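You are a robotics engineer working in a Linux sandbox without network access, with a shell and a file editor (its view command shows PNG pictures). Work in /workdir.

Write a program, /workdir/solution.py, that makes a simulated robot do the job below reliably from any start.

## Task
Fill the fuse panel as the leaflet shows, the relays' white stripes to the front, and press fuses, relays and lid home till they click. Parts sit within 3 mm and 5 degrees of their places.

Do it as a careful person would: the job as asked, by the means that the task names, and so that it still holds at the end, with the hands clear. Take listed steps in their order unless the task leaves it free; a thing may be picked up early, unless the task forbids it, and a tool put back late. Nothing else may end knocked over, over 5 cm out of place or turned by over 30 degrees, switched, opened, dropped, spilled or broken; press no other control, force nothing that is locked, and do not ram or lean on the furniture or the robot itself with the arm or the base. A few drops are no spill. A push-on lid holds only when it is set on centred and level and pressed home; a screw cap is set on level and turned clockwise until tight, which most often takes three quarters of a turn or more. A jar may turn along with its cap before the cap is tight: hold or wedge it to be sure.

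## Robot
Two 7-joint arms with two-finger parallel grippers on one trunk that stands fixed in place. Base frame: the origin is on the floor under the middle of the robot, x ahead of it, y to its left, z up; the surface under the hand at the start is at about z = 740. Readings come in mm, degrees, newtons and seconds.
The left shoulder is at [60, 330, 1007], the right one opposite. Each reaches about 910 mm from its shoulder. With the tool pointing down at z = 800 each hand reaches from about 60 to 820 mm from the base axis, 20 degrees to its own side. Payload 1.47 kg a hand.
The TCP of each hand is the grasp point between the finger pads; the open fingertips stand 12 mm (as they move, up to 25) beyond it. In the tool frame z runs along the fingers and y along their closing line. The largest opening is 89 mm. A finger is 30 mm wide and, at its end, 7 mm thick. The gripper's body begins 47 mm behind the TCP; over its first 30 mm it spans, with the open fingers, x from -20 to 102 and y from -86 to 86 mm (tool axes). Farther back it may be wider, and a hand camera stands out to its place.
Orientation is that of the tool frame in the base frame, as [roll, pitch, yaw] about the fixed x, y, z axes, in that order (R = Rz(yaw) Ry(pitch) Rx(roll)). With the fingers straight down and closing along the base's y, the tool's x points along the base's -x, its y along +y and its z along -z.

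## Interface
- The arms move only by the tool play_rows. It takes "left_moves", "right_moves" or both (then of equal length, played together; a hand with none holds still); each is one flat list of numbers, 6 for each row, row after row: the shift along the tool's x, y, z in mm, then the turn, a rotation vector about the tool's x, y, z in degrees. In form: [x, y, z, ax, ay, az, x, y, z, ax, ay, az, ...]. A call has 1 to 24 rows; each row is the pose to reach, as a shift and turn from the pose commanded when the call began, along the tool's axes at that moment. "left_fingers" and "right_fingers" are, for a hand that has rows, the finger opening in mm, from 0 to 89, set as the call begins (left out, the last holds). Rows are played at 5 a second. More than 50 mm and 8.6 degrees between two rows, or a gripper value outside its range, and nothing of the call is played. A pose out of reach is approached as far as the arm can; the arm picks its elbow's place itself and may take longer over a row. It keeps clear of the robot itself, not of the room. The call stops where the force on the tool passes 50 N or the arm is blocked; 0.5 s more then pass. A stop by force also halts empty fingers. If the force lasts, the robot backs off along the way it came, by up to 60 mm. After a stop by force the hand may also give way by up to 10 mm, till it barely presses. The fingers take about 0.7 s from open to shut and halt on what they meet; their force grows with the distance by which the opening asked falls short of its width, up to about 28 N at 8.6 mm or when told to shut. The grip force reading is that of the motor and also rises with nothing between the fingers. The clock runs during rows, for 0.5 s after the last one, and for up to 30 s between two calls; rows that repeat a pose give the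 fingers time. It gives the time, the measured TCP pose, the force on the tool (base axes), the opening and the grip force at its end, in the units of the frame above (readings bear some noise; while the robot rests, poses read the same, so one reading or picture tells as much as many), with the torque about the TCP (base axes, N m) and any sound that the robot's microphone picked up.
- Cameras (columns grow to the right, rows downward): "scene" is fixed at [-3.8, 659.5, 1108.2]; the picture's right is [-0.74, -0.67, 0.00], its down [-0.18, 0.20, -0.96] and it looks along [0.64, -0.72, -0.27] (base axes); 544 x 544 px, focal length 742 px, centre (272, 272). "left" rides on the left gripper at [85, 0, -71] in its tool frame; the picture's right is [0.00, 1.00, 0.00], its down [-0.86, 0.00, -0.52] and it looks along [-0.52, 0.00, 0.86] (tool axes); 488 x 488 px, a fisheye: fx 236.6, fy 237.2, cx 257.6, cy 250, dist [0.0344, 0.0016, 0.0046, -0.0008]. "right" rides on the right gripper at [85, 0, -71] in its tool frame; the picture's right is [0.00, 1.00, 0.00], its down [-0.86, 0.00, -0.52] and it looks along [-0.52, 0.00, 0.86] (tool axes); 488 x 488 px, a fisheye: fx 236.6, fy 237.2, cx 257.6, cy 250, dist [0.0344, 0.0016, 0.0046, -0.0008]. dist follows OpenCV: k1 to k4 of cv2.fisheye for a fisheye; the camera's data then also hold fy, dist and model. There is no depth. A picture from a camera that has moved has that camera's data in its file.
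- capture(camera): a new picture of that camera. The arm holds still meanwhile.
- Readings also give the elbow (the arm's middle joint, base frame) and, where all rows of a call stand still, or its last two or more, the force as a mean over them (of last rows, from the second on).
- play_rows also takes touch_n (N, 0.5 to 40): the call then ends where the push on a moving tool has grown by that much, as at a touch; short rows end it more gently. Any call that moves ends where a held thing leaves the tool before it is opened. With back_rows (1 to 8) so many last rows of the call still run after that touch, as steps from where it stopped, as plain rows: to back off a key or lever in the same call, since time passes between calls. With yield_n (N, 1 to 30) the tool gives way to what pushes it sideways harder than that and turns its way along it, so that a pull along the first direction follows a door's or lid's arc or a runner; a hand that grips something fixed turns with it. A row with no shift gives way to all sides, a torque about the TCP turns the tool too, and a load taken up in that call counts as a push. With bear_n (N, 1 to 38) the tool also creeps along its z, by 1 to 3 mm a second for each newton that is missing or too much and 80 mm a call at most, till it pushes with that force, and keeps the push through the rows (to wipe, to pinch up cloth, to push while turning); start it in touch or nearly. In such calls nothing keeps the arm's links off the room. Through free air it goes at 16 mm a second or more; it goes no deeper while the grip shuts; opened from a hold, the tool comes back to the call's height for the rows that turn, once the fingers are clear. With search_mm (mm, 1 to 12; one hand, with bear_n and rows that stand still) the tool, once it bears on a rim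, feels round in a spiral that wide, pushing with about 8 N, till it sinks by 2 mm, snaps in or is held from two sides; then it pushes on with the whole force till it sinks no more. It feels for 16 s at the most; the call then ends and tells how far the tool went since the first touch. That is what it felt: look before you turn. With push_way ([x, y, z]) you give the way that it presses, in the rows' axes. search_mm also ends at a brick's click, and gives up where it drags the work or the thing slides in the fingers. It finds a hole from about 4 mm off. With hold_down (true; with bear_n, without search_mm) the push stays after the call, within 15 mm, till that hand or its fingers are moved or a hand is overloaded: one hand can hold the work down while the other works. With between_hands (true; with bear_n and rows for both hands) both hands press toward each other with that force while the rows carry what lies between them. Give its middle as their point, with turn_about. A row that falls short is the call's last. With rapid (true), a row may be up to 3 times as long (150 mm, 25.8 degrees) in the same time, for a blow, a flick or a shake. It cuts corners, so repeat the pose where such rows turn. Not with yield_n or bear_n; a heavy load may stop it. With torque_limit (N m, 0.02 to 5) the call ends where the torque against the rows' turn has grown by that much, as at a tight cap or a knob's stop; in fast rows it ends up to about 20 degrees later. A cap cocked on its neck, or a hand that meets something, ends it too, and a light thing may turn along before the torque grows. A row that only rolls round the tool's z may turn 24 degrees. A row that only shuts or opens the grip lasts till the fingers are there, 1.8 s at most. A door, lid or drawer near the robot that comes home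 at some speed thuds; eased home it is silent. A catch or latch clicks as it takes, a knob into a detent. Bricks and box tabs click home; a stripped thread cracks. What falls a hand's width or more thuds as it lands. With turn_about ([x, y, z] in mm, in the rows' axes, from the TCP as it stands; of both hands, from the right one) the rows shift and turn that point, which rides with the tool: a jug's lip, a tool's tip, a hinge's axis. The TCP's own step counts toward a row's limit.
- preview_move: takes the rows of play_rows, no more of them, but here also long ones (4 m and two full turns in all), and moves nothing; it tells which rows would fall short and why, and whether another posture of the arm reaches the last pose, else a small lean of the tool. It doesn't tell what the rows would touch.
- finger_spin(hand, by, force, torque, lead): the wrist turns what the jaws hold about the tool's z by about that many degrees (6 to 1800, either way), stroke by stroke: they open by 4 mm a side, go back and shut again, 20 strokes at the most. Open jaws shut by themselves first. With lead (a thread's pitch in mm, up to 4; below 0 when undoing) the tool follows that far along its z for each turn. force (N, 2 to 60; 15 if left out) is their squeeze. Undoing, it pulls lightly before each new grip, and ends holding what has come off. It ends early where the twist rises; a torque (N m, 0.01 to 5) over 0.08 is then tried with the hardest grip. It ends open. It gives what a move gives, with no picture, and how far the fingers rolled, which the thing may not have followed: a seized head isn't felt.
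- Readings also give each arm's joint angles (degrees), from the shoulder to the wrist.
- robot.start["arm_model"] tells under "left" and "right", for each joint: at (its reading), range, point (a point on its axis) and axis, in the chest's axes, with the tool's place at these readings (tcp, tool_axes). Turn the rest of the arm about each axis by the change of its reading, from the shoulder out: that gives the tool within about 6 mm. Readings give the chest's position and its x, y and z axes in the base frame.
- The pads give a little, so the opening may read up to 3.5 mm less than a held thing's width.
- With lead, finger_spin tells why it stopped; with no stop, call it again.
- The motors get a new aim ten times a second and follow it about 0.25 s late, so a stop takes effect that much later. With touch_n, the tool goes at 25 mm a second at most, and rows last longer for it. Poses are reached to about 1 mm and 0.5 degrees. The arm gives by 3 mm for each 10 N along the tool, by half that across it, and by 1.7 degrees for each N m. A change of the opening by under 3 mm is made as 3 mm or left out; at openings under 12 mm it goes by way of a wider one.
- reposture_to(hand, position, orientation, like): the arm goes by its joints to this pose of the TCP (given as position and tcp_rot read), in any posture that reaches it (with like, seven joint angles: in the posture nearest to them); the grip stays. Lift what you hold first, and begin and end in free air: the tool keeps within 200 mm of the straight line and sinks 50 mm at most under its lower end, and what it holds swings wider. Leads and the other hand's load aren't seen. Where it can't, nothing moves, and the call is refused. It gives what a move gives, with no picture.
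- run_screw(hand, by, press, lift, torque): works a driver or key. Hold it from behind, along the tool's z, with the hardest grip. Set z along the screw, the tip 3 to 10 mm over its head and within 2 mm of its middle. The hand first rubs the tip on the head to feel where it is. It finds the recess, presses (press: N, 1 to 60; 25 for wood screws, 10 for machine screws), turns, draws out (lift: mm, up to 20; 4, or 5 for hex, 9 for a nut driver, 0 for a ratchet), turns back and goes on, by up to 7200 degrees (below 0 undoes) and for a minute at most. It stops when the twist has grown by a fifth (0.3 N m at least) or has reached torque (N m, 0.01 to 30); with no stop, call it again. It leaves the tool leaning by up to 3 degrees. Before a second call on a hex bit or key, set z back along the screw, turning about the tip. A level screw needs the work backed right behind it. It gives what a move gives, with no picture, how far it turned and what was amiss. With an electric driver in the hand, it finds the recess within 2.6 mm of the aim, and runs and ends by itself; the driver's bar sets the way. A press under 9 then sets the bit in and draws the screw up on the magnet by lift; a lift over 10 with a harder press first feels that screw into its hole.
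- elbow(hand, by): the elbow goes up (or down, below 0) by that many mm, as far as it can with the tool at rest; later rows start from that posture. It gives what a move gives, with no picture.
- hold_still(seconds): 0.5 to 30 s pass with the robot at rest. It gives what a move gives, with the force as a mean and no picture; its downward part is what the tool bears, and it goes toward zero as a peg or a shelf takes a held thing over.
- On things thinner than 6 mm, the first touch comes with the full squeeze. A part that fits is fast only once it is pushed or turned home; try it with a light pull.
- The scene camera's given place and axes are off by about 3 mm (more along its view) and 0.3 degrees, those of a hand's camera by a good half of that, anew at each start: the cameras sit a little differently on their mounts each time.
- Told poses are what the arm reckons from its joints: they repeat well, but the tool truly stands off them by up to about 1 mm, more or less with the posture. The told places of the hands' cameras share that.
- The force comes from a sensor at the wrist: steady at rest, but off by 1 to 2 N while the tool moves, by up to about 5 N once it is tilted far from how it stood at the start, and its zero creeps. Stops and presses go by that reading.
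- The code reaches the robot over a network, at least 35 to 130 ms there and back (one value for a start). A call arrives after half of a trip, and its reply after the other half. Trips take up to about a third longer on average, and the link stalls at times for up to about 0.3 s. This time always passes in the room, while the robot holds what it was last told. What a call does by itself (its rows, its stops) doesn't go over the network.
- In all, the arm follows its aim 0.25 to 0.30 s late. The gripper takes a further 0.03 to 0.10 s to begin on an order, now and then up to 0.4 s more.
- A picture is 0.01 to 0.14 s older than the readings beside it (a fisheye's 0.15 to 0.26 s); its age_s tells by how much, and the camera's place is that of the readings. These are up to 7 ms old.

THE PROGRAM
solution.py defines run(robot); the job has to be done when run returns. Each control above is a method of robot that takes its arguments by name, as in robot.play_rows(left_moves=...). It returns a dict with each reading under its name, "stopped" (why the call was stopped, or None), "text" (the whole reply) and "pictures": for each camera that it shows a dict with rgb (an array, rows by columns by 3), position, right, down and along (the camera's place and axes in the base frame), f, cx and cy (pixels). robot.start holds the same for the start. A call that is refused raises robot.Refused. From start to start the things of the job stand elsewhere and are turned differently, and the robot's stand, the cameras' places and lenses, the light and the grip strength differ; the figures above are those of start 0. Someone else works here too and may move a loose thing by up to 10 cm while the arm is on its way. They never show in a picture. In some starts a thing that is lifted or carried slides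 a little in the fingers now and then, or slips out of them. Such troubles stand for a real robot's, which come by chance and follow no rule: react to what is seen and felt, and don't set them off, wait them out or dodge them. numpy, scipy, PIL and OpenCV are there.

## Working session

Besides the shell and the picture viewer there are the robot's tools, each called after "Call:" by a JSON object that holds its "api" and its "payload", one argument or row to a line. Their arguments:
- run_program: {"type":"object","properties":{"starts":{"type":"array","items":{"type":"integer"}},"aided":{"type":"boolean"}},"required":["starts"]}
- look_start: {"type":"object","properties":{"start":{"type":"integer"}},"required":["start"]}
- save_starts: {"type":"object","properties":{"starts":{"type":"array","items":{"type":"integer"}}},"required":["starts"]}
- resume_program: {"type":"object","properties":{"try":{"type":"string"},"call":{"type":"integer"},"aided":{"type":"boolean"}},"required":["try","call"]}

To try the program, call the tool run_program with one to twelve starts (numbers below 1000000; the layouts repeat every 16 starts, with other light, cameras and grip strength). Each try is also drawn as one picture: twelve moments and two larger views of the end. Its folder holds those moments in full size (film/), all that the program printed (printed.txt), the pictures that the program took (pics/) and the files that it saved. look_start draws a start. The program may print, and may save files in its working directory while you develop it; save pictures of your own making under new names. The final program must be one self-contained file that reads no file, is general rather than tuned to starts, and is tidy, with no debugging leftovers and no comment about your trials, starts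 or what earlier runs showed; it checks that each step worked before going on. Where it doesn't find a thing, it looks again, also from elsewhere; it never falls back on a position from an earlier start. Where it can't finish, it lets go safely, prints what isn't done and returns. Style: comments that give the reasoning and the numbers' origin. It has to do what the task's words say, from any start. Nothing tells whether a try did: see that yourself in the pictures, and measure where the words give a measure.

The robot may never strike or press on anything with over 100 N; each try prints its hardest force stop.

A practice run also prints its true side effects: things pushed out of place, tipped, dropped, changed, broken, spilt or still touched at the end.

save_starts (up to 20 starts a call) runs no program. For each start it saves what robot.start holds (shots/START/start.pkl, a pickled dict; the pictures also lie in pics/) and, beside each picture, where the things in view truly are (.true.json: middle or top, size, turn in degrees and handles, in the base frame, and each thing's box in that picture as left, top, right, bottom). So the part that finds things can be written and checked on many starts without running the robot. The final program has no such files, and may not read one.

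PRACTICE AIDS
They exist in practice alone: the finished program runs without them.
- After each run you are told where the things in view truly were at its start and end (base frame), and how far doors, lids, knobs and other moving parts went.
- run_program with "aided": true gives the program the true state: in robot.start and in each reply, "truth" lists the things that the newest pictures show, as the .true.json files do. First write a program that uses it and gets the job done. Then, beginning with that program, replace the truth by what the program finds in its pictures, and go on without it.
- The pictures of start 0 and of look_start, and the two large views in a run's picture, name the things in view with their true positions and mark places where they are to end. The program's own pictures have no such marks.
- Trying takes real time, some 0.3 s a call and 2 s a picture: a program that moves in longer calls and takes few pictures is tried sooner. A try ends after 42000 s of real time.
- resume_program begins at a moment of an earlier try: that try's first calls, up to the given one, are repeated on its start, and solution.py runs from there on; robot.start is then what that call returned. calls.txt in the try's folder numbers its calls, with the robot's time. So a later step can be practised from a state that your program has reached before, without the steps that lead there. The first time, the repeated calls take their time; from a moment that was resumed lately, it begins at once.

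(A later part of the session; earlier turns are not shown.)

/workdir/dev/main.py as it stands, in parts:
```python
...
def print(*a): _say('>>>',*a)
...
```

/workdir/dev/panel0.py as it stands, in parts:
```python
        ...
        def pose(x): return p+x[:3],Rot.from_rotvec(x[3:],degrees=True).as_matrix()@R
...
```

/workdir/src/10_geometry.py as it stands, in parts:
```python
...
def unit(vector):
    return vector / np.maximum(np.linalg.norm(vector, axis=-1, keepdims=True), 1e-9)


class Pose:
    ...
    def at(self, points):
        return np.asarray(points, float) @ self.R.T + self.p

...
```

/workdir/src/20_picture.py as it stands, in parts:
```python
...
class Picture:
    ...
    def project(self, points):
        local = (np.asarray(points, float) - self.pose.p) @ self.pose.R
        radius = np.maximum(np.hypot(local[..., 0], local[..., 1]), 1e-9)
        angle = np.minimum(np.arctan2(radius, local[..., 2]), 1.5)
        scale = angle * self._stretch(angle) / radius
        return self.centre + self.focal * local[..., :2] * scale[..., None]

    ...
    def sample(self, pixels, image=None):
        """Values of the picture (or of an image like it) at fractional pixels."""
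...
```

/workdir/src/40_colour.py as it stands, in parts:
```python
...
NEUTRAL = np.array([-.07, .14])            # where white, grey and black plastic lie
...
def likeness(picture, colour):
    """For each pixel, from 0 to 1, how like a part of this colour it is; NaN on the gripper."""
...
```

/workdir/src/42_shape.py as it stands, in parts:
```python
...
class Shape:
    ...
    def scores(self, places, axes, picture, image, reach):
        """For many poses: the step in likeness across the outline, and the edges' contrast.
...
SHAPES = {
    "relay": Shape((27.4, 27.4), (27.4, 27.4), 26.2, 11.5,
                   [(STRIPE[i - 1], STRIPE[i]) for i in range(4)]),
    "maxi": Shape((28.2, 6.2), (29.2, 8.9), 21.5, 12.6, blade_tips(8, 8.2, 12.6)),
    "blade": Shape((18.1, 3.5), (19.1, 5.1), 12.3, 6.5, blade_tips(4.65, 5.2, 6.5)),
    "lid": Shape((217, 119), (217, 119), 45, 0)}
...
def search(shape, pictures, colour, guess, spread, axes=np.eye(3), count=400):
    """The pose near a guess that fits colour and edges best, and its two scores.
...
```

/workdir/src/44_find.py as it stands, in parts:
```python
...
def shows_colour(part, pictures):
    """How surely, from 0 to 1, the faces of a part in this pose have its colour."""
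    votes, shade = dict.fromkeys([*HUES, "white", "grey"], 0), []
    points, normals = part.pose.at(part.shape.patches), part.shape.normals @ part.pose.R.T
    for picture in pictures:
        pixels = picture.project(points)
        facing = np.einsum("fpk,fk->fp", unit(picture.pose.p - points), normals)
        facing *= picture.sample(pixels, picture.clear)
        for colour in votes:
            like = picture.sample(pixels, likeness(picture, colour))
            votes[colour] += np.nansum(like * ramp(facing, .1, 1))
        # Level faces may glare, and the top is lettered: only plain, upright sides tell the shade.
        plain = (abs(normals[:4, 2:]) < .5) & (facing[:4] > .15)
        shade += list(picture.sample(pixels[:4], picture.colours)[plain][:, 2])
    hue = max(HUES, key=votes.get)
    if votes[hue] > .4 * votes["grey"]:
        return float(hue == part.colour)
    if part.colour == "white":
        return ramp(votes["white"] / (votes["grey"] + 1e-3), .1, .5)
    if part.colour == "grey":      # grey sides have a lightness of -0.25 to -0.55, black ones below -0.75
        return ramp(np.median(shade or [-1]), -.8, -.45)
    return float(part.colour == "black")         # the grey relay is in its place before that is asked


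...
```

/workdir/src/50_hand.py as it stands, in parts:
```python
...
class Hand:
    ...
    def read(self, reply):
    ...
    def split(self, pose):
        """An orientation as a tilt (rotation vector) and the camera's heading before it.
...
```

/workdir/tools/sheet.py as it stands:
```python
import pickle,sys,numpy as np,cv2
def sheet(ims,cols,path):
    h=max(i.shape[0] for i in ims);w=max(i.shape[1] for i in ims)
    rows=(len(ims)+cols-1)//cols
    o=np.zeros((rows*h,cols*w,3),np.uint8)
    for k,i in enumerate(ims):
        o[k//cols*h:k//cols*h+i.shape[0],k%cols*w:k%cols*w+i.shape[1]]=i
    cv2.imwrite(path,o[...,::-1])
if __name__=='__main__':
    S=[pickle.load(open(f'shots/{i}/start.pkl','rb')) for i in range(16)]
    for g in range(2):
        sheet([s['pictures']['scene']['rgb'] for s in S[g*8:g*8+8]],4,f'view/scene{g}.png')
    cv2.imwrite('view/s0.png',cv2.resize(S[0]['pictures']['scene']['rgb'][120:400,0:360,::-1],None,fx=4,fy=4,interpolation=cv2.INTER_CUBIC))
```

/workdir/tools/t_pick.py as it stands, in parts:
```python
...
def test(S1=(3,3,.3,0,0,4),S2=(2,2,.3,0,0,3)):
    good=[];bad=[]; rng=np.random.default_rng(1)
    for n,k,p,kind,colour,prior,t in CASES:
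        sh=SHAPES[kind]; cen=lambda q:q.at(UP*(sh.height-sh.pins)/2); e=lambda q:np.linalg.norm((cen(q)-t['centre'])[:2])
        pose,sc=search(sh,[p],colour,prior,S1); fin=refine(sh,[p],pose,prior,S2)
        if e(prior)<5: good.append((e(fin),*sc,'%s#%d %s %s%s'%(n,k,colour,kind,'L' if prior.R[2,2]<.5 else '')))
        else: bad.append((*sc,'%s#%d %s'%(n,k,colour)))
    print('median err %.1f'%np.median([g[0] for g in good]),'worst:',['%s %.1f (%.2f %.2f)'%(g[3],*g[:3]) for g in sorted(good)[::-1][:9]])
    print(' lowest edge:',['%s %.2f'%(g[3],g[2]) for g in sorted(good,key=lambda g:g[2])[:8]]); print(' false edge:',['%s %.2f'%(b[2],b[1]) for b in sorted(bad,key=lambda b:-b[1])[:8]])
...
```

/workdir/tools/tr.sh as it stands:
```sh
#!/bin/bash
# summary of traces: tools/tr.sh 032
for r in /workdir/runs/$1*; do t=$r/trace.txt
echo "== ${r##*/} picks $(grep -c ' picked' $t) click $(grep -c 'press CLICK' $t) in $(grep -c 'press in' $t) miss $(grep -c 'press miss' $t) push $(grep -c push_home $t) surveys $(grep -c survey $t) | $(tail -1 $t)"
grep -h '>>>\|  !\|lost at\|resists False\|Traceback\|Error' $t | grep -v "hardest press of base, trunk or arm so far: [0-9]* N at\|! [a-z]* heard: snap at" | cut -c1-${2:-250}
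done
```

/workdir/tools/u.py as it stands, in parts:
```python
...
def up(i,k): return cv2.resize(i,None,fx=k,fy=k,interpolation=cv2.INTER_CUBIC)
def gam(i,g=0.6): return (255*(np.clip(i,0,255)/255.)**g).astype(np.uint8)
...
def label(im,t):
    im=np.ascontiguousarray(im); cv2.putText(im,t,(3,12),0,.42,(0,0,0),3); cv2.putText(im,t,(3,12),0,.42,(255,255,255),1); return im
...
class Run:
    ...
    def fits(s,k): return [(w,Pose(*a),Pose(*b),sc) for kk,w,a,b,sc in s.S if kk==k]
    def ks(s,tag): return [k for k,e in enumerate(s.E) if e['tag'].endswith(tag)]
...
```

Call:
{"api": "run_program", "payload": {
  "starts": [4,10,11,13,14,15],
  "aided": true
}}

```text
start 4: the program ran to its end; ended at 1449 s after 1185 calls; force stops 0; side effects: none; picture: runs/035_start4/film.png
truly, at the start (base frame, mm): grey relay middle [582.0, -183.0, 759.0], turned -61.0 degrees; black relay middle [468.0, -255.0, 759.0], turned -125.0 degrees; green relay middle [595.0, -285.0, 754.0], turned 146.0 degrees; green maxi fuse middle [754.0, 206.0, 764.0], turned -99.0 degrees; blue maxi fuse middle [764.0, 265.0, 764.0], turned -99.0 degrees; red blade fuse middle [576.0, 199.0, 757.0], turned -58.0 degrees; orange blade fuse middle [563.0, 137.0, 757.0], turned -58.0 degrees; yellow blade fuse middle [625.0, 121.0, 757.0], turned -58.0 degrees; blue blade fuse middle [514.0, 215.0, 757.0], turned -58.0 degrees; blue blade fuse middle [600.0, 160.0, 757.0], turned -58.0 degrees; white blade fuse middle [587.0, 98.0, 757.0], turned -58.0 degrees; red blade fuse middle [539.0, 176.0, 757.0], turned -58.0 degrees; yellow blade fuse middle [552.0, 238.0, 757.0], turned -58.0 degrees; panel lid middle [719.0, -295.0, 772.0], turned -81.0 degrees; long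 fuse holder middle [569.0, 168.0, 747.0], turned -58.0 degrees
truly, at the end (base frame, mm): red blade fuse middle [651.0, -15.0, 779.0], turned -90.0 degrees; orange blade fuse middle [678.0, 19.0, 779.0], turned -90.0 degrees; yellow blade fuse middle [651.0, -49.0, 779.0], turned -90.0 degrees; blue blade fuse middle [651.0, 53.0, 779.0], turned -90.0 degrees; white blade fuse middle [651.0, 19.0, 779.0], turned -90.0 degrees; red blade fuse middle [678.0, 53.0, 779.0], turned -90.0 degrees; yellow blade fuse middle [678.0, -15.0, 779.0], turned -90.0 degrees; panel lid middle [690.0, -30.0, 796.0], turned -90.0 degrees

start 10: the program ran to its end; ended at 2126 s after 1749 calls; force stops 4, the hardest at 69 N; side effects: none; picture: runs/035_start10/film.png
truly, at the start (base frame, mm): grey relay middle [537.0, -191.0, 754.0], turned 135.0 degrees; black relay middle [600.0, -285.0, 759.0], turned -85.0 degrees; green relay middle [463.0, -126.0, 759.0], turned -74.0 degrees; green maxi fuse middle [702.0, 239.0, 764.0], turned -52.0 degrees; blue maxi fuse middle [664.0, 286.0, 764.0], turned -52.0 degrees; red blade fuse middle [571.0, 176.0, 757.0], turned -81.0 degrees; orange blade fuse middle [535.0, 123.0, 757.0], turned -81.0 degrees; yellow blade fuse middle [586.0, 85.0, 757.0], turned -81.0 degrees; blue blade fuse middle [520.0, 214.0, 757.0], turned -81.0 degrees; blue blade fuse middle [578.0, 130.0, 757.0], turned -81.0 degrees; white blade fuse middle [542.0, 78.0, 757.0], turned -81.0 degrees; red blade fuse middle [527.0, 168.0, 757.0], turned -81.0 degrees; yellow blade fuse middle [563.0, 221.0, 757.0], turned -81.0 degrees; panel lid middle [716.0, -285.0, 772.0], turned -77.0 degrees; long fuse holder middle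 [553.0, 149.0, 747.0], turned -81.0 degrees; short fuse holder middle [683.0, 262.0, 750.0], turned -52.0 degrees
truly, at the end (base frame, mm): grey relay middle [720.0, 36.0, 784.0], turned -90.0 degrees; black relay middle [720.0, -30.0, 784.0], turned -90.0 degrees; green relay middle [720.0, -96.0, 784.0], turned -90.0 degrees; green maxi fuse middle [678.0, -105.0, 781.0], turned -90.0 degrees; blue maxi fuse middle [651.0, -105.0, 781.0], turned -90.0 degrees; red blade fuse middle [678.0, 53.0, 779.0], turned -90.0 degrees; orange blade fuse middle [678.0, 19.0, 779.0], turned -90.0 degrees; yellow blade fuse middle [678.0, -15.0, 780.0], turned -90.0 degrees; blue blade fuse middle [651.0, 53.0, 779.0], turned -90.0 degrees; blue blade fuse middle [678.0, -49.0, 779.0], turned -90.0 degrees; white blade fuse middle [651.0, 19.0, 780.0], turned -90.0 degrees; red blade fuse middle [651.0, -15.0, 779.0], turned -90.0 degrees; yellow blade fuse middle [651.0, -49.0, 779.0], turned -90.0 degrees; panel lid middle [690.0, -30.0, 796.0], turned -90.0 degrees

start 11: the program ran to its end; ended at 1281 s after 1075 calls; force stops 0; side effects: none; picture: runs/035_start11/film.png
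truly, at the start (base frame, mm): grey relay middle [417.0, -325.0, 759.0], turned -74.0 degrees; black relay middle [478.0, -399.0, 759.0], turned -117.0 degrees; green relay middle [507.0, -283.0, 759.0], turned -87.0 degrees; green maxi fuse middle [722.0, 99.0, 764.0], turned -87.0 degrees; blue maxi fuse middle [719.0, 159.0, 764.0], turned -87.0 degrees; red blade fuse middle [494.0, 144.0, 757.0], turned -62.0 degrees; orange blade fuse middle [478.0, 83.0, 757.0], turned -62.0 degrees; yellow blade fuse middle [538.0, 63.0, 757.0], turned -62.0 degrees; blue blade fuse middle [434.0, 164.0, 757.0], turned -62.0 degrees; blue blade fuse middle [516.0, 104.0, 757.0], turned -62.0 degrees; white blade fuse middle [500.0, 42.0, 757.0], turned -62.0 degrees; red blade fuse middle [456.0, 123.0, 757.0], turned -62.0 degrees; yellow blade fuse middle [473.0, 185.0, 757.0], turned -62.0 degrees; panel lid middle [692.0, -354.0, 772.0], turned -82.0 degrees; long fuse holder middle [486.0, 114.0, 747.0], turned -62.0 degrees
truly, at the end (base frame, mm): grey relay middle [670.0, -14.0, 784.0], turned -90.0 degrees; blue maxi fuse middle [601.0, -155.0, 782.0], turned -90.0 degrees; red blade fuse middle [601.0, -65.0, 779.0], turned -90.0 degrees; orange blade fuse middle [628.0, -31.0, 779.0], turned -90.0 degrees; yellow blade fuse middle [601.0, -99.0, 779.0], turned -90.0 degrees; blue blade fuse middle [628.0, -99.0, 779.0], turned -90.0 degrees; blue blade fuse middle [601.0, 3.0, 779.0], turned -90.0 degrees; white blade fuse middle [601.0, -31.0, 779.0], turned -90.0 degrees; red blade fuse middle [628.0, 3.0, 779.0], turned -90.0 degrees; yellow blade fuse middle [628.0, -65.0, 779.0], turned -90.0 degrees; panel lid middle [640.0, -80.0, 796.0], turned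 -90.0 degrees

start 13: the program ran to its end; ended at 1162 s after 981 calls; force stops 1, the hardest at 50 N; side effects: none; picture: runs/035_start13/film.png
truly, at the start (base frame, mm): grey relay middle [533.0, -329.0, 759.0], turned -71.0 degrees; black relay middle [408.0, -395.0, 759.0], turned -118.0 degrees; green relay middle [481.0, -192.0, 754.0], turned -115.0 degrees; green maxi fuse middle [729.0, 169.0, 764.0], turned -63.0 degrees; blue maxi fuse middle [702.0, 223.0, 764.0], turned -63.0 degrees; red blade fuse middle [595.0, 189.0, 757.0], turned -97.0 degrees; orange blade fuse middle [546.0, 149.0, 757.0], turned -97.0 degrees; yellow blade fuse middle [584.0, 98.0, 757.0], turned -97.0 degrees; blue blade fuse middle [557.0, 241.0, 757.0], turned -97.0 degrees; blue blade fuse middle [589.0, 144.0, 757.0], turned -97.0 degrees; white blade fuse middle [540.0, 104.0, 757.0], turned -97.0 degrees; red blade fuse middle [551.0, 195.0, 757.0], turned -97.0 degrees; yellow blade fuse middle [601.0, 235.0, 757.0], turned -97.0 degrees; panel lid middle [761.0, -362.0, 772.0], turned -34.0 degrees; long fuse holder middle [570.0, 169.0, 747.0], turned -97.0 degrees
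truly, at the end (base frame, mm): grey relay middle [670.0, -14.0, 784.0], turned -90.0 degrees; black relay middle [670.0, -80.0, 784.0], turned -90.0 degrees; green relay middle [670.0, -146.0, 784.0], turned -90.0 degrees; green maxi fuse middle [628.0, -155.0, 781.0], turned -90.0 degrees; blue maxi fuse middle [601.0, -155.0, 781.0], turned -90.0 degrees; red blade fuse middle [601.0, -65.0, 779.0], turned -90.0 degrees; orange blade fuse middle [628.0, -31.0, 779.0], turned -90.0 degrees; yellow blade fuse middle [601.0, -99.0, 779.0], turned -90.0 degrees; blue blade fuse middle [628.0, -99.0, 780.0], turned -90.0 degrees; blue blade fuse middle [601.0, 3.0, 779.0], turned -90.0 degrees; white blade fuse middle [601.0, -31.0, 779.0], turned -90.0 degrees; red blade fuse middle [628.0, 3.0, 779.0], turned -90.0 degrees; yellow blade fuse middle [628.0, -65.0, 779.0], turned -90.0 degrees; panel lid middle [640.0, -80.0, 796.0], turned -90.0 degrees

start 14: the program ran to its end; ended at 1520 s after 1358 calls; force stops 0; side effects: none; picture: runs/035_start14/film.png
truly, at the start (base frame, mm): grey relay middle [476.0, -195.0, 759.0], turned -85.0 degrees; black relay middle [468.0, -337.0, 759.0], turned -85.0 degrees; green relay middle [502.0, -258.0, 754.0], turned 161.0 degrees; green maxi fuse middle [685.0, 165.0, 764.0], turned -74.0 degrees; blue maxi fuse middle [669.0, 222.0, 764.0], turned -74.0 degrees; red blade fuse middle [597.0, 282.0, 757.0], turned -87.0 degrees; orange blade fuse middle [555.0, 234.0, 757.0], turned -87.0 degrees; yellow blade fuse middle [601.0, 190.0, 757.0], turned -87.0 degrees; blue blade fuse middle [550.0, 325.0, 757.0], turned -87.0 degrees; blue blade fuse middle [599.0, 236.0, 757.0],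 turned -87.0 degrees; white blade fuse middle [557.0, 188.0, 757.0], turned -87.0 degrees; red blade fuse middle [553.0, 280.0, 757.0], turned -87.0 degrees; yellow blade fuse middle [594.0, 328.0, 757.0], turned -87.0 degrees; panel lid middle [686.0, -327.0, 772.0], turned -104.0 degrees; long fuse holder middle [576.0, 258.0, 747.0], turned -87.0 degrees
truly, at the end (base frame, mm): grey relay middle [670.0, 36.0, 784.0], turned -89.0 degrees; black relay middle [670.0, -30.0, 784.0], turned -90.0 degrees; green relay middle [670.0, -96.0, 784.0], turned -90.0 degrees; green maxi fuse middle [628.0, -105.0, 781.0], turned -90.0 degrees; blue maxi fuse middle [601.0, -105.0, 780.0], turned -90.0 degrees; red blade fuse middle [601.0, -15.0, 779.0], turned -90.0 degrees; orange blade fuse middle [628.0, 19.0, 779.0], turned -90.0 degrees; yellow blade fuse middle [628.0, -15.0, 779.0], turned -90.0 degrees; blue blade fuse middle [601.0, 53.0, 779.0], turned -90.0 degrees; blue blade fuse middle [628.0, -49.0, 779.0], turned -90.0 degrees; white blade fuse middle [601.0, 19.0, 779.0], turned -90.0 degrees; red blade fuse middle [628.0, 53.0, 779.0], turned -90.0 degrees; yellow blade fuse middle [601.0, -49.0, 779.0], turned -90.0 degrees; panel lid middle [640.0, -30.0, 796.0], turned -90.0 degrees; long fuse holder middle [576.0, 258.0, 747.0], turned -87.0 degrees

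start 15: the program ran to its end; ended at 944 s after 852 calls; force stops 0; side effects: none; picture: runs/035_start15/film.png
truly, at the start (base frame, mm): grey relay middle [570.0, -304.0, 759.0], turned -102.0 degrees; black relay middle [602.0, -366.0, 759.0], turned -124.0 degrees; green relay middle [525.0, -219.0, 759.0], turned -100.0 degrees; green maxi fuse middle [762.0, 171.0, 764.0], turned -79.0 degrees; blue maxi fuse middle [750.0, 229.0, 764.0], turned -79.0 degrees; red blade fuse middle [649.0, 276.0, 757.0], turned -112.0 degrees; orange blade fuse middle [590.0, 250.0, 757.0], turned -112.0 degrees; yellow blade fuse middle [614.0, 191.0, 757.0], turned -112.0 degrees; blue blade fuse middle [625.0, 335.0, 757.0], turned -112.0 degrees; blue blade fuse middle [631.0, 233.0, 757.0], turned -112.0 degrees; white blade fuse middle [573.0, 207.0, 757.0], turned -112.0 degrees; red blade fuse middle [608.0, 293.0, 757.0], turned -112.0 degrees; yellow blade fuse middle [666.0, 319.0, 757.0], turned -112.0 degrees; panel lid middle [716.0, -316.0, 772.0], turned -91.0 degrees; long fuse holder middle [620.0, 263.0, 747.0], turned -112.0 degrees
truly, at the end (base frame, mm): grey relay middle [720.0, 36.0, 784.0], turned -90.0 degrees; black relay middle [720.0, -30.0, 784.0], turned -90.0 degrees; green relay middle [720.0, -96.0, 784.0], turned -90.0 degrees; green maxi fuse middle [678.0, -105.0, 781.0], turned -90.0 degrees; blue maxi fuse middle [651.0, -105.0, 781.0], turned -90.0 degrees; red blade fuse middle [678.0, 53.0, 779.0], turned -90.0 degrees; orange blade fuse middle [678.0, 19.0, 779.0], turned -90.0 degrees; yellow blade fuse middle [651.0, -49.0, 779.0], turned -90.0 degrees; blue blade fuse middle [651.0, 53.0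, 779.0], turned -90.0 degrees; blue blade fuse middle [678.0, -49.0, 779.0], turned -90.0 degrees; white blade fuse middle [651.0, 19.0, 779.0], turned -90.0 degrees; red blade fuse middle [651.0, -15.0, 779.0], turned -90.0 degrees; yellow blade fuse middle [678.0, -15.0, 779.0], turned -90.0 degrees; panel lid middle [690.0, -30.0, 796.0], turned -90.0 degrees; long fuse holder middle [620.0, 263.0, 747.0], turned -112.0 degrees
```

```bash
cd /workdir; tools/tr.sh 035 200; grep -h '   #' runs/035*/trace.txt | cut -c1-200
```

```text
== 035_start10 picks 24 click 14 in 1 miss 5 push 0 surveys 2 | [1749 2126s] end real 2002 pictures 249 step ('lid', 'black', 0, 0)
[189 257s] >>> grey relay: it slipped out of the fingers
[189 257s]   lost at 535 -190 842 right stopped in row 6 (right hand): the held thing left the tool; the commanded pose is now the measured one
[261 365s] >>> grey relay: it slipped out of the fingers
[261 365s]   lost at 571 -190 838 right heard: thud; stopped in row 13 (right hand): the held thing left the tool; the commanded pose is now the measured one
[802 994s] >>> green maxi: it has turned in the fingers
[841 1060s] >>> green maxi: it slipped out of the fingers
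[841 1060s]   lost at 677 -104 824 right stopped in row 6 (right hand): the held thing left the tool; the commanded pose is now the measured one
[985 1229s]    ! right stopped in row 1 (right hand): the force on the tool passed its limit at 69 N (the readings are from after the stop); the commanded pose is now the measured one at 679 -105 804 
[988 1232s]   resists False
[1035 1279s]    ! right stopped in row 2 (right hand): the force on the tool passed its limit at 53 N (the readings are from after the stop); the commanded pose is now the measured one at 666 -104 805
[1036 1280s] >>> green maxi: the right hand was stopped: None
[1337 1652s] >>> yellow blade: it is no longer where it was seen
== 035_start11 picks 18 click 14 in 2 miss 1 push 2 surveys 1 | [1075 1280s] end real 1330 pictures 129 step ('lid', 'black', 0, 0)
[62 90s] >>> grey relay: it is no longer where it was seen
== 035_start13 picks 16 click 14 in 3 miss 0 push 4 surveys 1 | [981 1162s] end real 1227 pictures 107 step ('lid', 'black', 0, 0)
== 035_start14 picks 20 click 14 in 3 miss 12 push 2 surveys 1 | [1358 1520s] end real 1600 pictures 140 step ('lid', 'black', 0, 0)
[62 86s] >>> grey relay: it is no longer where it was seen
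[613 748s] >>> The left arm stays as it is: the robot refused: it found no way there; nothing moved
[616 751s] >>> The left arm stays as it is: the robot refused: it found no way there; nothing moved
[619 754s] >>> The left arm stays as it is: the robot refused: it found no way there; nothing moved
[622 756s] >>> The left arm stays as it is: the robot refused: it found no way there; nothing moved
[625 759s] >>> The left arm stays as it is: the robot refused: it found no way there; nothing moved
[625 759s] >>> red blade: the left hand does not get to [492.  53. 860.]
[628 762s] >>> The left arm stays as it is: the robot refused: it found no way there; nothing moved
[631 765s] >>> The left arm stays as it is: the robot refused: it found no way there; nothing moved
[634 768s] >>> The left arm stays as it is: the robot refused: it found no way there; nothing moved
[637 771s] >>> The left arm stays as it is: the robot refused: it found no way there; nothing moved
[640 774s] >>> The left arm stays as it is: the robot refused: it found no way there; nothing moved
[640 774s] >>> While clearing the left hand: the left hand does not get to [502.  54. 860.]
[727 877s]    ! left stopped in row 1 (left hand): the arm was blocked (hand on something outside); the commanded pose is now the measured one at 638 55 825 lean 11 head 0 q 32 35 -7 97 2 38 25 elbow 
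[730 880s]   resists False
== 035_start15 picks 14 click 14 in 0 miss 1 push 0 surveys 1 | [852 944s] end real 978 pictures 94 step ('lid', 'black', 0, 0)
== 035_start4 picks 18 click 14 in 3 miss 8 push 3 surveys 1 | [1185 1449s] end real 1496 pictures 119 step ('lid', 'black', 0, 0)
[409 538s] >>> blue maxi: it slipped out of the fingers
[409 538s]   lost at 540 -103 837 left stopped in row 16 (left hand): the held thing left the tool; the commanded pose is now the measured one
[985 1229s]    # stops so far: 1, the hardest at 69 N ['g', 'install', 'seat', 'g', 'press']
[930 1095s]    # stops so far: 1, the hardest at 50 N ['seat', 'g', 'push_home', 'g', 'press']
```

```bash
cd /workdir && sed -n '/===== maxi green/,/===== maxi blue/p' runs/035_start10/trace.txt | cut -c1-215; echo; sed -n '/===== relay grey/,/===== relay black/p' runs/035_start11/trace.txt | cut -c1-190;  sed -n '/===== relay grey/,/===== relay black/p' runs/035_start14/trace.txt | cut -c1-190
```

```text
[773 952s] ===== maxi green 75 -11.5
[790 974s] examine [136, 137, 138] 698 242 (2.5 1.4) sure 1.00 at 702.8 237.7 762.9 yaw -51 tilt 0 | err 0.8 -1.3 -1.1 yaw -52.0 tilt 0
[798 988s] picked #139 left lean 16 head 39 (2.8) w 29.2 at 702.1 237.5 762.8 yaw -51 tilt 0 | err 0.1 -0.5 -29.2 yaw -51.0 tilt 0 q 39 43 -34 92 15 41 42
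[802 994s] measure #140 (2.6) tip moved 0.4 0.0 -0.1 turn -0.1 0.5 0.1 at 540.7 -104.4 832.0 yaw -90 tilt 1 | err -0.3 -0.4 -2.0 yaw -90.0 tilt 0
[802 994s] >>> green maxi: it has turned in the fingers
[808 1005s] put down 535 -120 lean 16 head -43 q 51 32 -8 98 7 35 -5
[822 1026s] examine [141, 142, 143] 551 -136 (2.4 1.3) sure 1.00 at 549.0 -131.3 744.8 yaw 45 tilt 90 | err -0.0 0.7 0.8 yaw -134.0 tilt 90
[830 1042s] picked #144 right lean -0 head -45 (3.0) w 29.2 at 548.7 -132.0 744.6 yaw 46 tilt 90 | err -0.3 0.0 -28.4 yaw -133.0 tilt 90 q 24 27 -4 112 3 42 62
[840 1059s] measure #145 (3.2) tip moved 4.8 -0.2 5.8 turn 0.0 14.0 0.1 at 542.3 -105.7 815.7 yaw -90 tilt 14 | err -0.7 0.3 -2.3 yaw -90.0 tilt 12
[841 1060s] >>> green maxi: it slipped out of the fingers
[841 1060s]   lost at 677 -104 824 right stopped in row 6 (right hand): the held thing left the tool; the commanded pose is now the measured one
[858 1084s] examine [146, 147, 148] 654 -92 (1.8 1.5) sure 0.47 at 661.8 -93.2 785.1 yaw -167 tilt 0
[858 1084s] survey 1
[916 1154s] examine [161, 162, 163] 657 -92 (1.9 1.6) sure 0.51 at 662.3 -93.2 787.2 yaw -167 tilt 0
[930 1169s] examine [164, 165, 166] 662 -93 (2.0 1.7) sure 0.74 at 661.3 -93.0 783.0 yaw -165 tilt 0
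[943 1190s] picked #168 right lean 10 head 105 (2.3 2.3) w 29.5 at 661.1 -90.1 782.9 yaw 12 tilt 0 | err -1.9 1.9 -38.1 yaw 13.0 tilt 179 q 11 43 11 79 3 59 -88
[947 1196s] measure #169 (2.5) tip moved 0.9 0.0 0.2 turn -0.1 1.1 0.1 at 540.2 -104.3 833.2 yaw -90 tilt 1 | err 2.2 -0.3 -10.8 yaw -92.0 tilt 180
[951 1200s]   panel #170 ('0.1 -0.1 0.2', np.float64(0.02))
[985 1229s]    # stops so far: 1, the hardest at 69 N ['g', 'install', 'seat', 'g', 'press']
[985 1229s]    ! right stopped in row 1 (right hand): the force on the tool passed its limit at 69 N (the readings are from after the stop); the commanded pose is now the measured one at 679 -105 804 lean 10 head -0
[986 1230s] press in xy -0.9 -0.1 | 1.5/3 1.5/5 1.4/7 1.4/8 1.4/9 1.4/13 1.3/18 1.3/24 1.3/31 1.2/36 -0.5/36 side 4.1 drift 1.0 true 676 -105 794 t180
[988 1232s]   resists False
[993 1237s] measure #171 (2.3) tip moved -3.9 -0.0 -2.4 turn 0.0 -7.9 0.0 at 538.0 -104.9 844.2 yaw -90 tilt 8 | err 6.0 0.1 -4.8 yaw -90.0 tilt 178
[997 1241s]   panel #172 ('0.4 -0.4 1.0', np.float64(0.08))
[1007 1250s] press miss xy 0.2 -0.3 | 8.1/2 8.2/0 8.1/2 side 0.6 drift 0.0 true 672 -105 794 t174
[1018 1260s] press miss xy 0.0 -0.2 | 12.3/3 12.3/6 12.3/7 12.3/9 12.3/11 12.3/11 side 2.6 drift 0.7 true 669 -105 794 t174
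[1024 1266s] press miss xy 0.2 -0.2 | 12.1/1 12.1/1 side 0.2 drift 0.0 true 671 -105 794 t174
[1029 1271s] measure #173 (2.0) tip moved -4.2 -0.0 0.1 turn 0.0 -11.4 -0.1 at 538.4 -104.5 865.7 yaw -90 tilt 11 | err 17.4 0.5 16.7 yaw -90.0 tilt 174
[1035 1279s]    ! right stopped in row 2 (right hand): the force on the tool passed its limit at 53 N (the readings are from after the stop); the commanded pose is now the measured one at 666 -104 805 lean 29 head -
[1036 1280s] >>> green maxi: the right hand was stopped: None
[1043 1293s] put down 570 -120 lean 29 head 22 q 20 10 2 138 -3 4 2
[1058 1313s] examine [174, 175, 176] 562 -125 (2.0 1.2) sure 1.00 at 562.2 -123.0 756.1 yaw -68 tilt 180 | err 0.2 1.0 -0.9 yaw -68.0 tilt 180
[1072 1336s] picked #179 right lean 0 head 22 (2.7) w 29.2 at 561.0 -123.9 756.0 yaw -67 tilt 180 | err 0.0 -0.9 -29.0 yaw -68.0 tilt 179 q 15 29 8 108 -6 43 4
[1079 1350s] put down 500 -120 lean 55 head -30 q 47 11 -4 135 -79 52 136
[1094 1369s] examine [180, 181, 182] 496 -120 (2.5 1.5) sure 1.00 at 491.7 -115.1 744.3 yaw 58 tilt 90 | err -0.3 0.9 0.3 yaw -120.0 tilt 90
[1102 1385s] picked #183 right lean 0 head -32 (2.8) w 29.2 at 491.2 -116.1 744.1 yaw 61 tilt 90 | err 0.2 -1.1 -27.9 yaw -119.0 tilt 90 q 38 21 -15 122 8 38 50
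[1112 1402s] measure #184 (3.1) tip moved 6.0 -0.2 4.9 turn 0.0 15.8 -0.0 at 542.5 -104.6 817.4 yaw -90 tilt 16 | err -0.5 0.4 -2.6 yaw -90.0 tilt 14
[1116 1406s]   panel #185 ('0.2 -0.2 0.4', np.float64(0.03))
[1130 1418s] press miss xy 0.0 -0.1 | 9.0/3 9.1/5 9.0/7 9.0/9 9.1/11 9.1/11 side 1.8 drift 1.2 true 679 -105 792 t2
[1149 1434s] press CLICK xy 0.6 -0.3 | 9.3/3 8.3/4 7.0/4 6.1/5 5.5/6 4.9/9 3.6/14 3.6/14 side 2.5 drift 0.9 true 678 -105 781 t1
[1151 1438s] ===== maxi blue 75 -38.5

[46 70s] ===== relay grey -66 30.3
[58 82s] examine [12, 13, 14] 477 -398 (1.4 1.1) sure 0.85 at 478.1 -399.1 757.9 yaw -117 tilt 0 | err 61.1 -74.1 -1.1 yaw -74.0 tilt 0
[62 90s] >>> grey relay: it is no longer where it was seen
[83 113s] examine [17, 18, 19] 513 -454 (1.7 1.7) sure 0.00 at 516.9 -455.3 754.2 yaw -124 tilt 90 | err 99.9 -130.3 -4.8 yaw -74.0 tilt 0
[94 124s] examine [20, 21, 22] 412 -320 (1.1 0.8) sure 0.75 at 416.7 -324.6 758.1 yaw -74 tilt 0 | err -0.3 0.4 -0.9 yaw -74.0 tilt 0
[107 144s] picked #25 right lean 5 head 106 (1.5) w 28.1 at 417.4 -325.0 758.0 yaw -72 tilt 0 | err 0.4 -1.0 -29.0 yaw -74.0 tilt 0 q 0 -4 -2 150 8 36 -114
[114 160s] put down 430 -365 lean 5 head -35 q -20 -12 17 150 2 37 30
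[125 170s] examine [26, 27, 28] 425 -365 (1.3 1.1) sure 1.00 at 429.3 -365.3 758.5 yaw 145 tilt 0 | err -0.7 -0.3 -0.5 yaw 145.0 tilt 0
[132 184s] picked #29 right lean 10 head -124 (1.9) w 28.1 at 429.6 -365.0 758.5 yaw 145 tilt 0 | err 0.6 -0.0 -28.5 yaw 146.0 tilt 1 q -25 2 24 144 -14 41 134
[136 191s] measure #30 (2.0) tip moved -0.5 0.1 0.2 turn 0.1 0.3 -0.1 at 488.9 -14.9 836.6 yaw -90 tilt 0 | err -1.1 0.1 -0.4 yaw -90.0 tilt 1
[140 196s]   panel #31 ('0.0 0.1 0.4', np.float64(-0.07))
[166 217s] press CLICK xy -0.1 -0.2 | 7.8/3 7.3/4 6.8/6 6.3/6 5.9/8 5.1/11 4.1/15 3.2/21 -1.2/19 2.6/24 side 3.2 drift 1.1 true 670 -14 784 t0
[168 221s] ===== relay black 0 30.3
[47 68s] ===== relay grey -66 30.3
[58 80s] examine [12, 13, 14] 468 -337 (1.5 1.1) sure 0.80 at 468.1 -336.9 758.3 yaw -86 tilt 0 | err -7.9 -141.9 -0.7 yaw -85.0 tilt 0
[62 86s] >>> grey relay: it is no longer where it was seen
[82 111s] examine [17, 18, 19] 477 -192 (1.4 1.2) sure 1.00 at 475.6 -194.8 757.7 yaw -85 tilt 0 | err -0.4 0.2 -1.3 yaw -85.0 tilt 0
[89 123s] picked #20 right lean 10 head 5 (1.7) w 28.0 at 475.6 -195.1 758.2 yaw -85 tilt 0 | err -0.4 0.9 -27.8 yaw -84.0 tilt 1 q -46 11 62 143 -29 25 35
[93 129s] measure #21 (2.2) tip moved 0.4 0.3 -0.1 turn 0.1 1.4 -0.1 at 489.5 36.3 838.8 yaw -90 tilt 2 | err 0.5 0.3 -0.2 yaw -90.0 tilt 1
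[97 134s]   panel #22 ('0.6 -0.0 0.4', np.float64(-0.13))
[124 155s] press CLICK xy 0.2 -0.2 | 8.0/4 7.7/5 7.5/6 7.0/8 6.3/10 5.0/11 4.7/16 3.7/22 3.2/26 3.2/26 side 2.9 drift 1.4 true 670 36 784 t1
[128 163s] ===== relay black 0 30.3
```

```bash
cd /workdir && awk '/===== blade red/{n++} n==1' runs/035_start14/trace.txt | sed -n '1,/===== blade orange/p' | grep -v 'stays as' | cut -c1-260; grep -B4 -A8 'yellow blade: it is no' runs/035_start10/trace.txt | cut -c1-190
```

```text
[588 716s] ===== blade red -83 -11.5
[602 731s] examine [82, 83, 84] 551 284 (2.3 1.4) sure 1.00 at 551.4 280.5 757.3 yaw -88 tilt 0 | err -1.6 0.5 0.3 yaw -87.0 tilt 0
[609 742s] picked #85 left lean 10 head 2 (3.3) w 19.2 at 551.9 280.4 757.3 yaw -87 tilt 0 | err -1.1 1.4 -27.7 yaw -87.0 tilt 0 q 131 -24 -125 129 -41 32 38
[625 759s] >>> red blade: the left hand does not get to [492.  53. 860.]
[640 774s] >>> While clearing the left hand: the left hand does not get to [502.  54. 860.]
[649 790s] put down 430 55 lean 10 head -37 q 24 2 13 137 -1 31 1
[666 811s] examine [86, 87, 88] 439 45 (2.7 1.6) sure 1.00 at 438.8 48.6 743.3 yaw 54 tilt 90 | err -0.2 1.6 0.3 yaw -126.0 tilt 90
[674 826s] picked #89 left lean 0 head -36 (3.4) w 19.2 at 438.9 48.1 743.2 yaw 54 tilt 90 | err -1.1 1.1 -27.8 yaw -126.0 tilt 90 q 30 20 7 123 -4 38 3
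[685 841s] measure #90 (3.1) tip moved 1.9 -0.1 5.7 turn 0.1 14.7 -0.0 at 490.2 53.3 822.2 yaw -90 tilt 15 | err -2.8 1.3 -4.8 yaw -90.0 tilt 11
[689 846s]   panel #91 ('0.9 -0.5 1.2', np.float64(-0.2))
[699 854s] press miss xy 0.6 -0.3 | 9.2/3 9.1/5 9.0/8 8.8/10 8.4/0 8.8/10 side 4.2 drift 1.2 true 631 53 793 t4
[727 877s]    ! left stopped in row 1 (left hand): the arm was blocked (hand on something outside); the commanded pose is now the measured one at 638 55 825 lean 11 head 0 q 32 35 -7 97 2 38 25 elbow 241 224 1218
[728 878s] press in xy -0.1 0.2 | 6.7/2 6.7/4 6.5/5 6.4/7 6.3/9 5.8/12 5.5/17 5.4/22 5.1/27 4.7/33 4.4/38 4.3/39 side 3.4 drift 2.1 true 634 53 792 t2
[730 880s]   resists False
[735 885s] measure #92 (3.1) tip moved 0.7 0.1 -0.5 turn -0.0 0.8 0.0 at 490.6 53.5 820.4 yaw -90 tilt 1 | err -4.4 0.5 -6.6 yaw -90.0 tilt 3
[739 889s]   panel #93 ('0.2 -0.5 0.6', np.float64(0.05))
[750 899s] press miss xy 0.3 -0.5 | 8.0/2 7.9/5 7.8/7 7.7/8 7.6/11 7.6/11 side 3.8 drift 1.0 true 632 53 793 t5
[764 911s] press miss xy 0.9 0.1 | 6.6/3 6.5/5 6.4/6 6.3/8 6.2/9 6.6/3 6.2/11 side 2.1 drift 1.8 true 633 54 795 t4
[777 922s] press miss xy -0.3 -0.7 | 6.6/3 6.5/6 6.4/5 6.3/8 6.2/9 6.2/11 side 2.8 drift 0.5 true 634 53 794 t4
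[789 931s] press miss xy 0.5 -0.7 | 6.4/2 6.3/3 6.2/6 6.2/7 6.1/9 5.9/10 side 3.0 drift 0.8 true 632 53 794 t4
[801 941s] press miss xy 0.2 -0.0 | 6.7/4 6.6/6 6.5/8 6.4/8 6.3/10 6.3/10 side 2.6 drift 0.4 true 634 52 794 t4
[813 952s] press miss xy 0.4 -0.2 | 6.6/4 6.4/5 6.3/8 6.3/8 6.2/11 6.2/11 side 3.6 drift 1.2 true 633 54 796 t4
[824 962s] press miss xy -0.8 0.2 | 6.7/2 6.6/5 6.5/5 6.4/8 6.3/10 6.3/10 side 2.7 drift 0.8 true 635 54 795 t4
[855 987s] press CLICK xy -0.9 -0.4 | -1.6/3 -2.0/4 -2.2/6 -2.8/6 -2.9/9 -3.2/12 -3.4/17 -4.0/21 -4.2/27 -4.6/32 -4.6/32 side 6.1 drift 3.2 true 628 53 779 t0
[857 990s] ===== blade orange -49 -11.5
[1293 1606s]   panel #203 ('-0.3 -0.6 -0.0', np.float64(-0.04))
[1316 1625s] press CLICK xy 0.4 0.2 | 8.2/2 7.6/4 7.1/6 6.9/8 6.7/10 6.5/12 5.7/18 4.3/21 3.6/25 3.1/26 side 3.4 drift 0.5 true 678 19 779 t2
[1318 1628s] ===== blade yellow -15 -11.5
[1332 1643s] examine [204, 205, 206] 585 86 (2.5 1.6) sure 1.00 at 586.5 84.2 756.1 yaw -81 tilt 0 | err 0.5 -0.8 -0.9 yaw -81.0 tilt 0
[1337 1652s] >>> yellow blade: it is no longer where it was seen
[1356 1680s] examine [208, 209, 210] 585 86 (2.4 2.3) sure 1.00 at 586.5 84.2 756.3 yaw -81 tilt 0 | err 0.5 -0.8 -0.7 yaw -81.0 tilt 0
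[1364 1694s] picked #211 left lean 10 head 9 (2.6) w 19.2 at 586.3 83.8 756.3 yaw -81 tilt 0 | err 1.3 -0.2 -28.7 yaw -81.0 tilt 0 q 51 31 -26 109 13 36 27
[1368 1698s] measure #212 (2.6) tip moved -0.2 -0.0 0.1 turn 0.0 0.7 -0.0 at 539.5 -14.4 832.3 yaw -90 tilt 1 | err 0.5 -0.4 -0.7 yaw -90.0 tilt 1
[1372 1703s]   panel #213 ('-0.4 -0.7 0.1', np.float64(-0.08))
[1400 1726s] press CLICK xy 0.1 0.2 | 6.5/3 6.1/5 5.8/6 5.6/8 5.5/9 5.2/12 4.6/17 3.4/20 3.0/25 2.4/28 2.4/28 side 3.4 drift 0.9 true 678 -15 780 t3
[1403 1731s] ===== blade blue 19 -11.5
[1417 1746s] examine [214, 215, 216] 578 133 (2.4 1.5) sure 1.00 at 578.8 129.7 757.7 yaw -81 tilt 0 | err 0.8 -0.3 0.7 yaw -81.0 tilt 0
[1424 1759s] picked #217 left lean 10 head 9 (3.0) w 19.2 at 579.7 129.3 757.5 yaw -81 tilt 0 | err 1.7 -0.7 -27.5 yaw -81.0 tilt 0 q 48 26 -27 116 12 32 24
```

```bash
cd /workdir && cat > /tmp/g.py <<'EOF'
exec(open('/workdir/tools/u.py').read())
rows=[]
def crops(n,ks,kind,r=26,k=5):
    R=Run(n); pose=[f for f in R.fits(ks[-1]) if f[0]=='refine'][0][2]; ims=[]
    for kk in ks:
        p=R[kk]; c=np.clip(p.project(pose.at(SHAPES[kind].middle)).round().astype(int),r,488-r)
        ims.append(label(gam(up(p.rgb[c[1]-r:c[1]+r,c[0]-r:c[0]+r],k),.75),'%s #%d'%(n[4:],kk)))
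    return ims
rows.append(np.hstack(crops('035_start11',(12,13,14),'relay',33,4)+crops('035_start11',(20,21,22),'relay',33,4)))
rows.append(np.hstack(crops('035_start14',(12,13,14),'relay',33,4)+crops('035_start14',(17,18,19),'relay',33,4)))
rows.append(np.hstack(crops('035_start10',(164,165,166),'maxi',33,4)+crops('035_start10',(174,175,176),'maxi',33,4)))
cv2.imwrite('/workdir/view/m.png',np.vstack(rows)[...,::-1])
EOF
python3 /tmp/g.py
```

```text
(no output)
```

View /workdir/view/m.png

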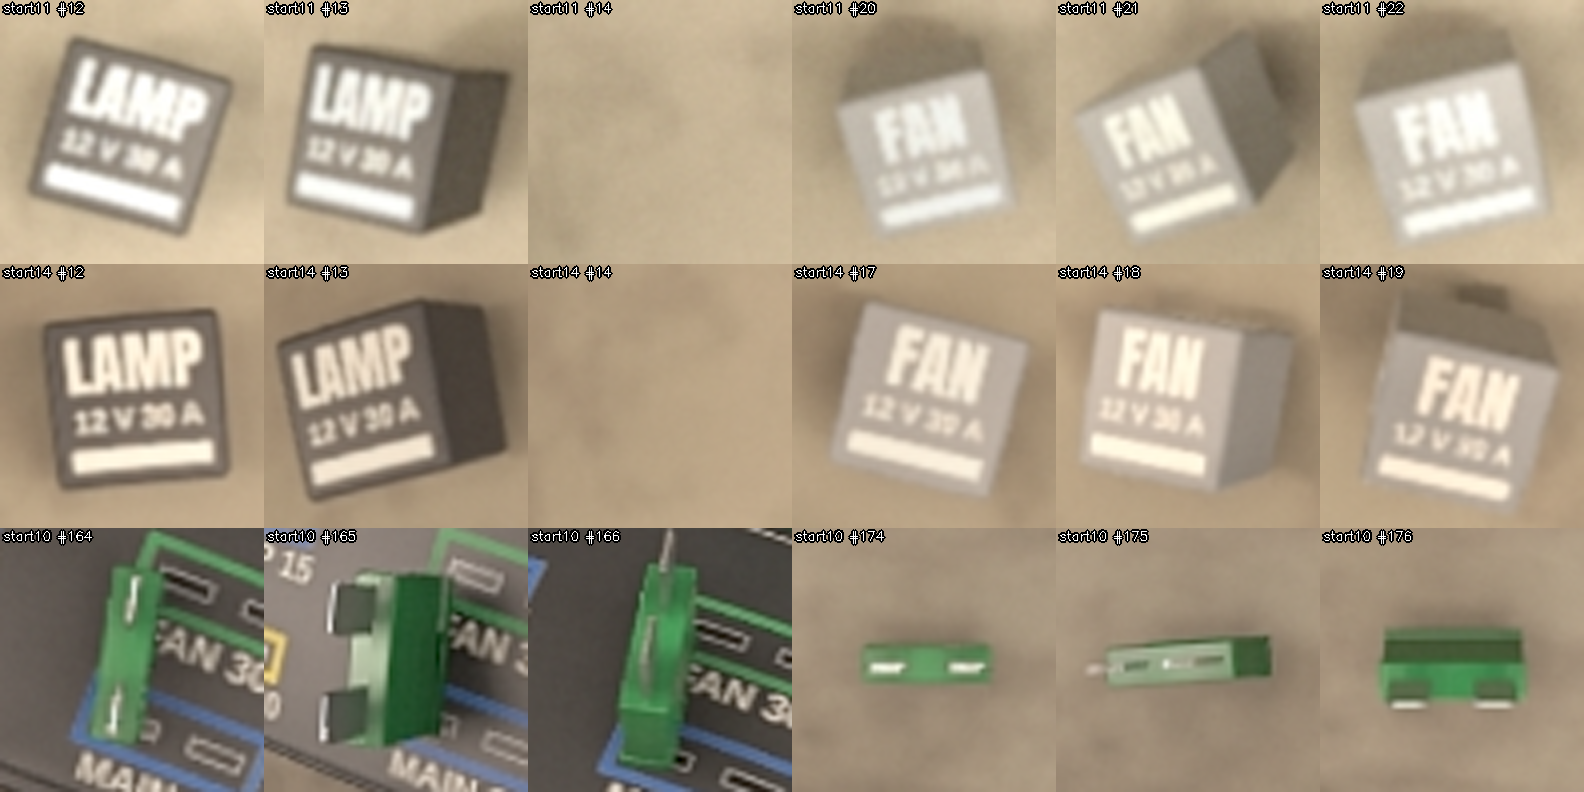

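```bash
cd /workdir && cat > /tmp/sh.py <<'EOF'
exec(open('/workdir/tools/u.py').read())
import re
rows={'grey':[], 'black':[]}; mins=[]
for n in sys.argv[1:]:
    R=Run(n); step=None
    for l in open(R.dir+'/trace.txt'):
        if '=====' in l: step=l.split()[3:5]
        m=re.search(r'examine \[([\d, ]+)\].*sure ([\d.]+)',l)
        if not m: continue
        ks=[int(k) for k in m.group(1).split(',')]; F=[f for f in R.fits(ks[-1]) if f[0]=='refine']
        if not F: continue
        pose=F[0][2]; sh=SHAPES[step[0]]; P=[R[k] for k in ks]; mid=pose.at(sh.middle)
        T=[t for t in P[0].e['truth'] or [] if step[0] in t['name'] and np.linalg.norm((np.array(t['centre'])-mid)[:2])<12]
        if not T: continue
        col=T[0]['name'].split()[0]
        if col==step[1] or step[0]=='lid':
            sc=[]
            for p in P:
                im=np.dstack([likeness(p,step[1]),p.colours]); sc.append(float(sh.scores(pose.p[None],pose.R[None],p,im,.9)[1][0]))
            mins.append((round(min(sc),2),n[4:],ks[0],step[1],step[0],np.round(sc,2).tolist()))
        if step[0]!='relay' or col not in rows: continue
        out=[]
        for p in P:
            pts,nm=pose.at(sh.patches),sh.normals@pose.R.T; px=p.project(pts)
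            facing=np.einsum('fpk,fk->fp',unit(p.pose.p-pts),nm)*p.sample(px,p.clear)
            L=p.sample(px,p.colours)[...,2]; plain=(abs(nm[:,2:])<.5)&(facing>.15)
            out.append(np.median(L[plain]) if plain.any() else np.nan)
        rows[col].append('%s#%d %s'%(n[6:].replace('art',''),ks[0],' '.join('%.2f'%v for v in out)))
for c in rows: print(c,' | '.join(rows[c]))
print(len(mins)); print(*sorted(mins)[:10],sep='\n')
R=Run('035_start10'); p=R[207]; F=R.fits(207); print([f[3] for f in F]); pose=F[-1][2]; sh=SHAPES['blade']
v=p.sample(p.project(pose.at(sh.patches)),p.colours); t=v[...,:2]-NEUTRAL
for f in (2,5): print('sat',np.linalg.norm(t[f],axis=-1),'hue',np.degrees(np.arctan2(t[f,:,1],t[f,:,0])).round(),v[f,:,2])
EOF
python3 /tmp/sh.py $(ls runs/03[2-5]*/P.pkl | cut -d/ -f2)
```

```text
grey 0#15 nan -0.22 -0.51 | 3#15 nan -0.49 -0.56 | 3#18 nan -0.51 -0.56 | 3#37 nan -0.52 -0.52 | 5#15 nan -0.37 -0.49 | 9#12 nan -0.39 -0.61 | 9#18 nan -0.10 -0.33 | 9#24 nan -0.07 -0.33 | 1#12 nan -0.17 -0.35 | 2#18 nan -0.29 -0.33 | 6#15 nan -0.25 -0.51 | 7#12 nan -0.63 -0.24 | 8#12 nan -0.31 -0.50 | 10#12 nan -0.34 -0.42 | 10#18 nan -0.37 -0.55 | 10#24 nan -0.41 -0.58 | 10#33 nan -0.45 -0.55 | 10#39 nan -0.40 -0.56 | 10#46 nan -0.54 -0.38 | 10#52 nan -0.41 -0.57 | 10#61 nan -0.58 -0.58 | 10#81 nan -0.55 -0.56 | 10#89 nan -0.52 -0.56 | 10#98 nan -0.53 -0.56 | 10#118 nan -0.51 -0.55 | 11#20 -0.46 -0.62 -0.42 | 11#26 nan -0.40 -0.37 | 13#12 nan -0.40 -0.58 | 14#17 nan -0.26 -0.48 | 15#12 nan -0.34 -0.67 | 4#12 nan -0.18 -0.56
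black 0#12 nan -0.31 -1.01 | 0#21 nan -0.35 -1.04 | 0#27 nan -0.29 -1.21 | 0#33 nan -1.04 -1.16 | 3#12 nan -1.04 -0.93 | 3#21 nan -1.05 -0.99 | 3#40 nan -1.09 -0.96 | 3#46 nan -1.05 -0.95 | 5#12 nan -1.30 -1.03 | 5#21 nan -1.23 -1.02 | 5#27 nan -0.17 -0.91 | 5#33 nan -1.15 -1.02 | 9#30 nan -0.91 -1.00 | 9#36 nan -0.12 -0.97 | 9#43 nan -0.88 -0.98 | 1#18 nan -0.73 -0.87 | 2#12 nan -1.11 -0.94 | 2#24 nan -1.09 -0.96 | 2#30 nan -0.83 -1.12 | 2#36 nan -1.00 -0.98 | 6#12 nan -0.90 -0.86 | 6#21 nan -0.89 -0.86 | 7#18 nan -0.91 -0.98 | 7#24 nan -1.07 -1.19 | 8#18 nan -1.12 -0.97 | 10#27 nan -1.11 -1.23 | 10#30 nan -1.08 -1.19 | 10#55 nan -1.10 -1.20 | 10#58 nan -1.08 -1.23 | 10#92 nan -1.04 -1.18 | 10#95 nan -1.07 -1.21 | 10#124 nan -1.07 -1.21 | 11#12 nan -1.02 0.03 | 11#17 nan -1.08 -0.84 | 11#33 nan -1.08 -0.82 | 11#39 nan -1.16 -0.93 | 11#45 nan -1.10 -0.97 | 11#51 nan -1.13 -0.95 | 13#18 -0.84 -1.03 -0.81 | 13#24 nan -1.14 -0.95 | 14#12 nan -1.02 -0.01 | 14#27 nan -0.51 nan | 14#33 nan -0.02 -0.90 | 14#39 nan -1.01 -0.96 | 14#45 nan -1.04 -1.21 | 15#18 nan -0.84 -0.84 | 4#18 nan -0.78 -0.72
272
(0.22, 'start2', 18, 'grey', 'relay', [0.52, 0.45, 0.22])
(0.26, 'start10', 12, 'grey', 'relay', [0.42, 0.32, 0.26])
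(0.27, 'start0', 15, 'grey', 'relay', [0.39, 0.47, 0.27])
(0.27, 'start7', 12, 'grey', 'relay', [0.28, 0.27, 0.27])
(0.27, 'start8', 12, 'grey', 'relay', [0.47, 0.28, 0.27])
(0.27, 'start9', 18, 'grey', 'relay', [0.43, 0.27, 0.27])
(0.28, 'start11', 26, 'grey', 'relay', [0.32, 0.46, 0.28])
(0.28, 'start3', 37, 'grey', 'relay', [0.35, 0.47, 0.28])
(0.28, 'start9', 24, 'grey', 'relay', [0.5, 0.28, 0.29])
(0.29, 'start13', 12, 'grey', 'relay', [0.48, 0.3, 0.29])
[2.3206111116975734, 0]
sat [1.26 1.12 1.65 1.52] hue [-75. -74. -81. -81.] [-1.69 -1.46 -1.29 -1.29]
sat [0.75 0.6  0.52 0.76] hue [-74. -72. -74. -78.] [-0.81 -0.53 -0.59 -0.92]
```

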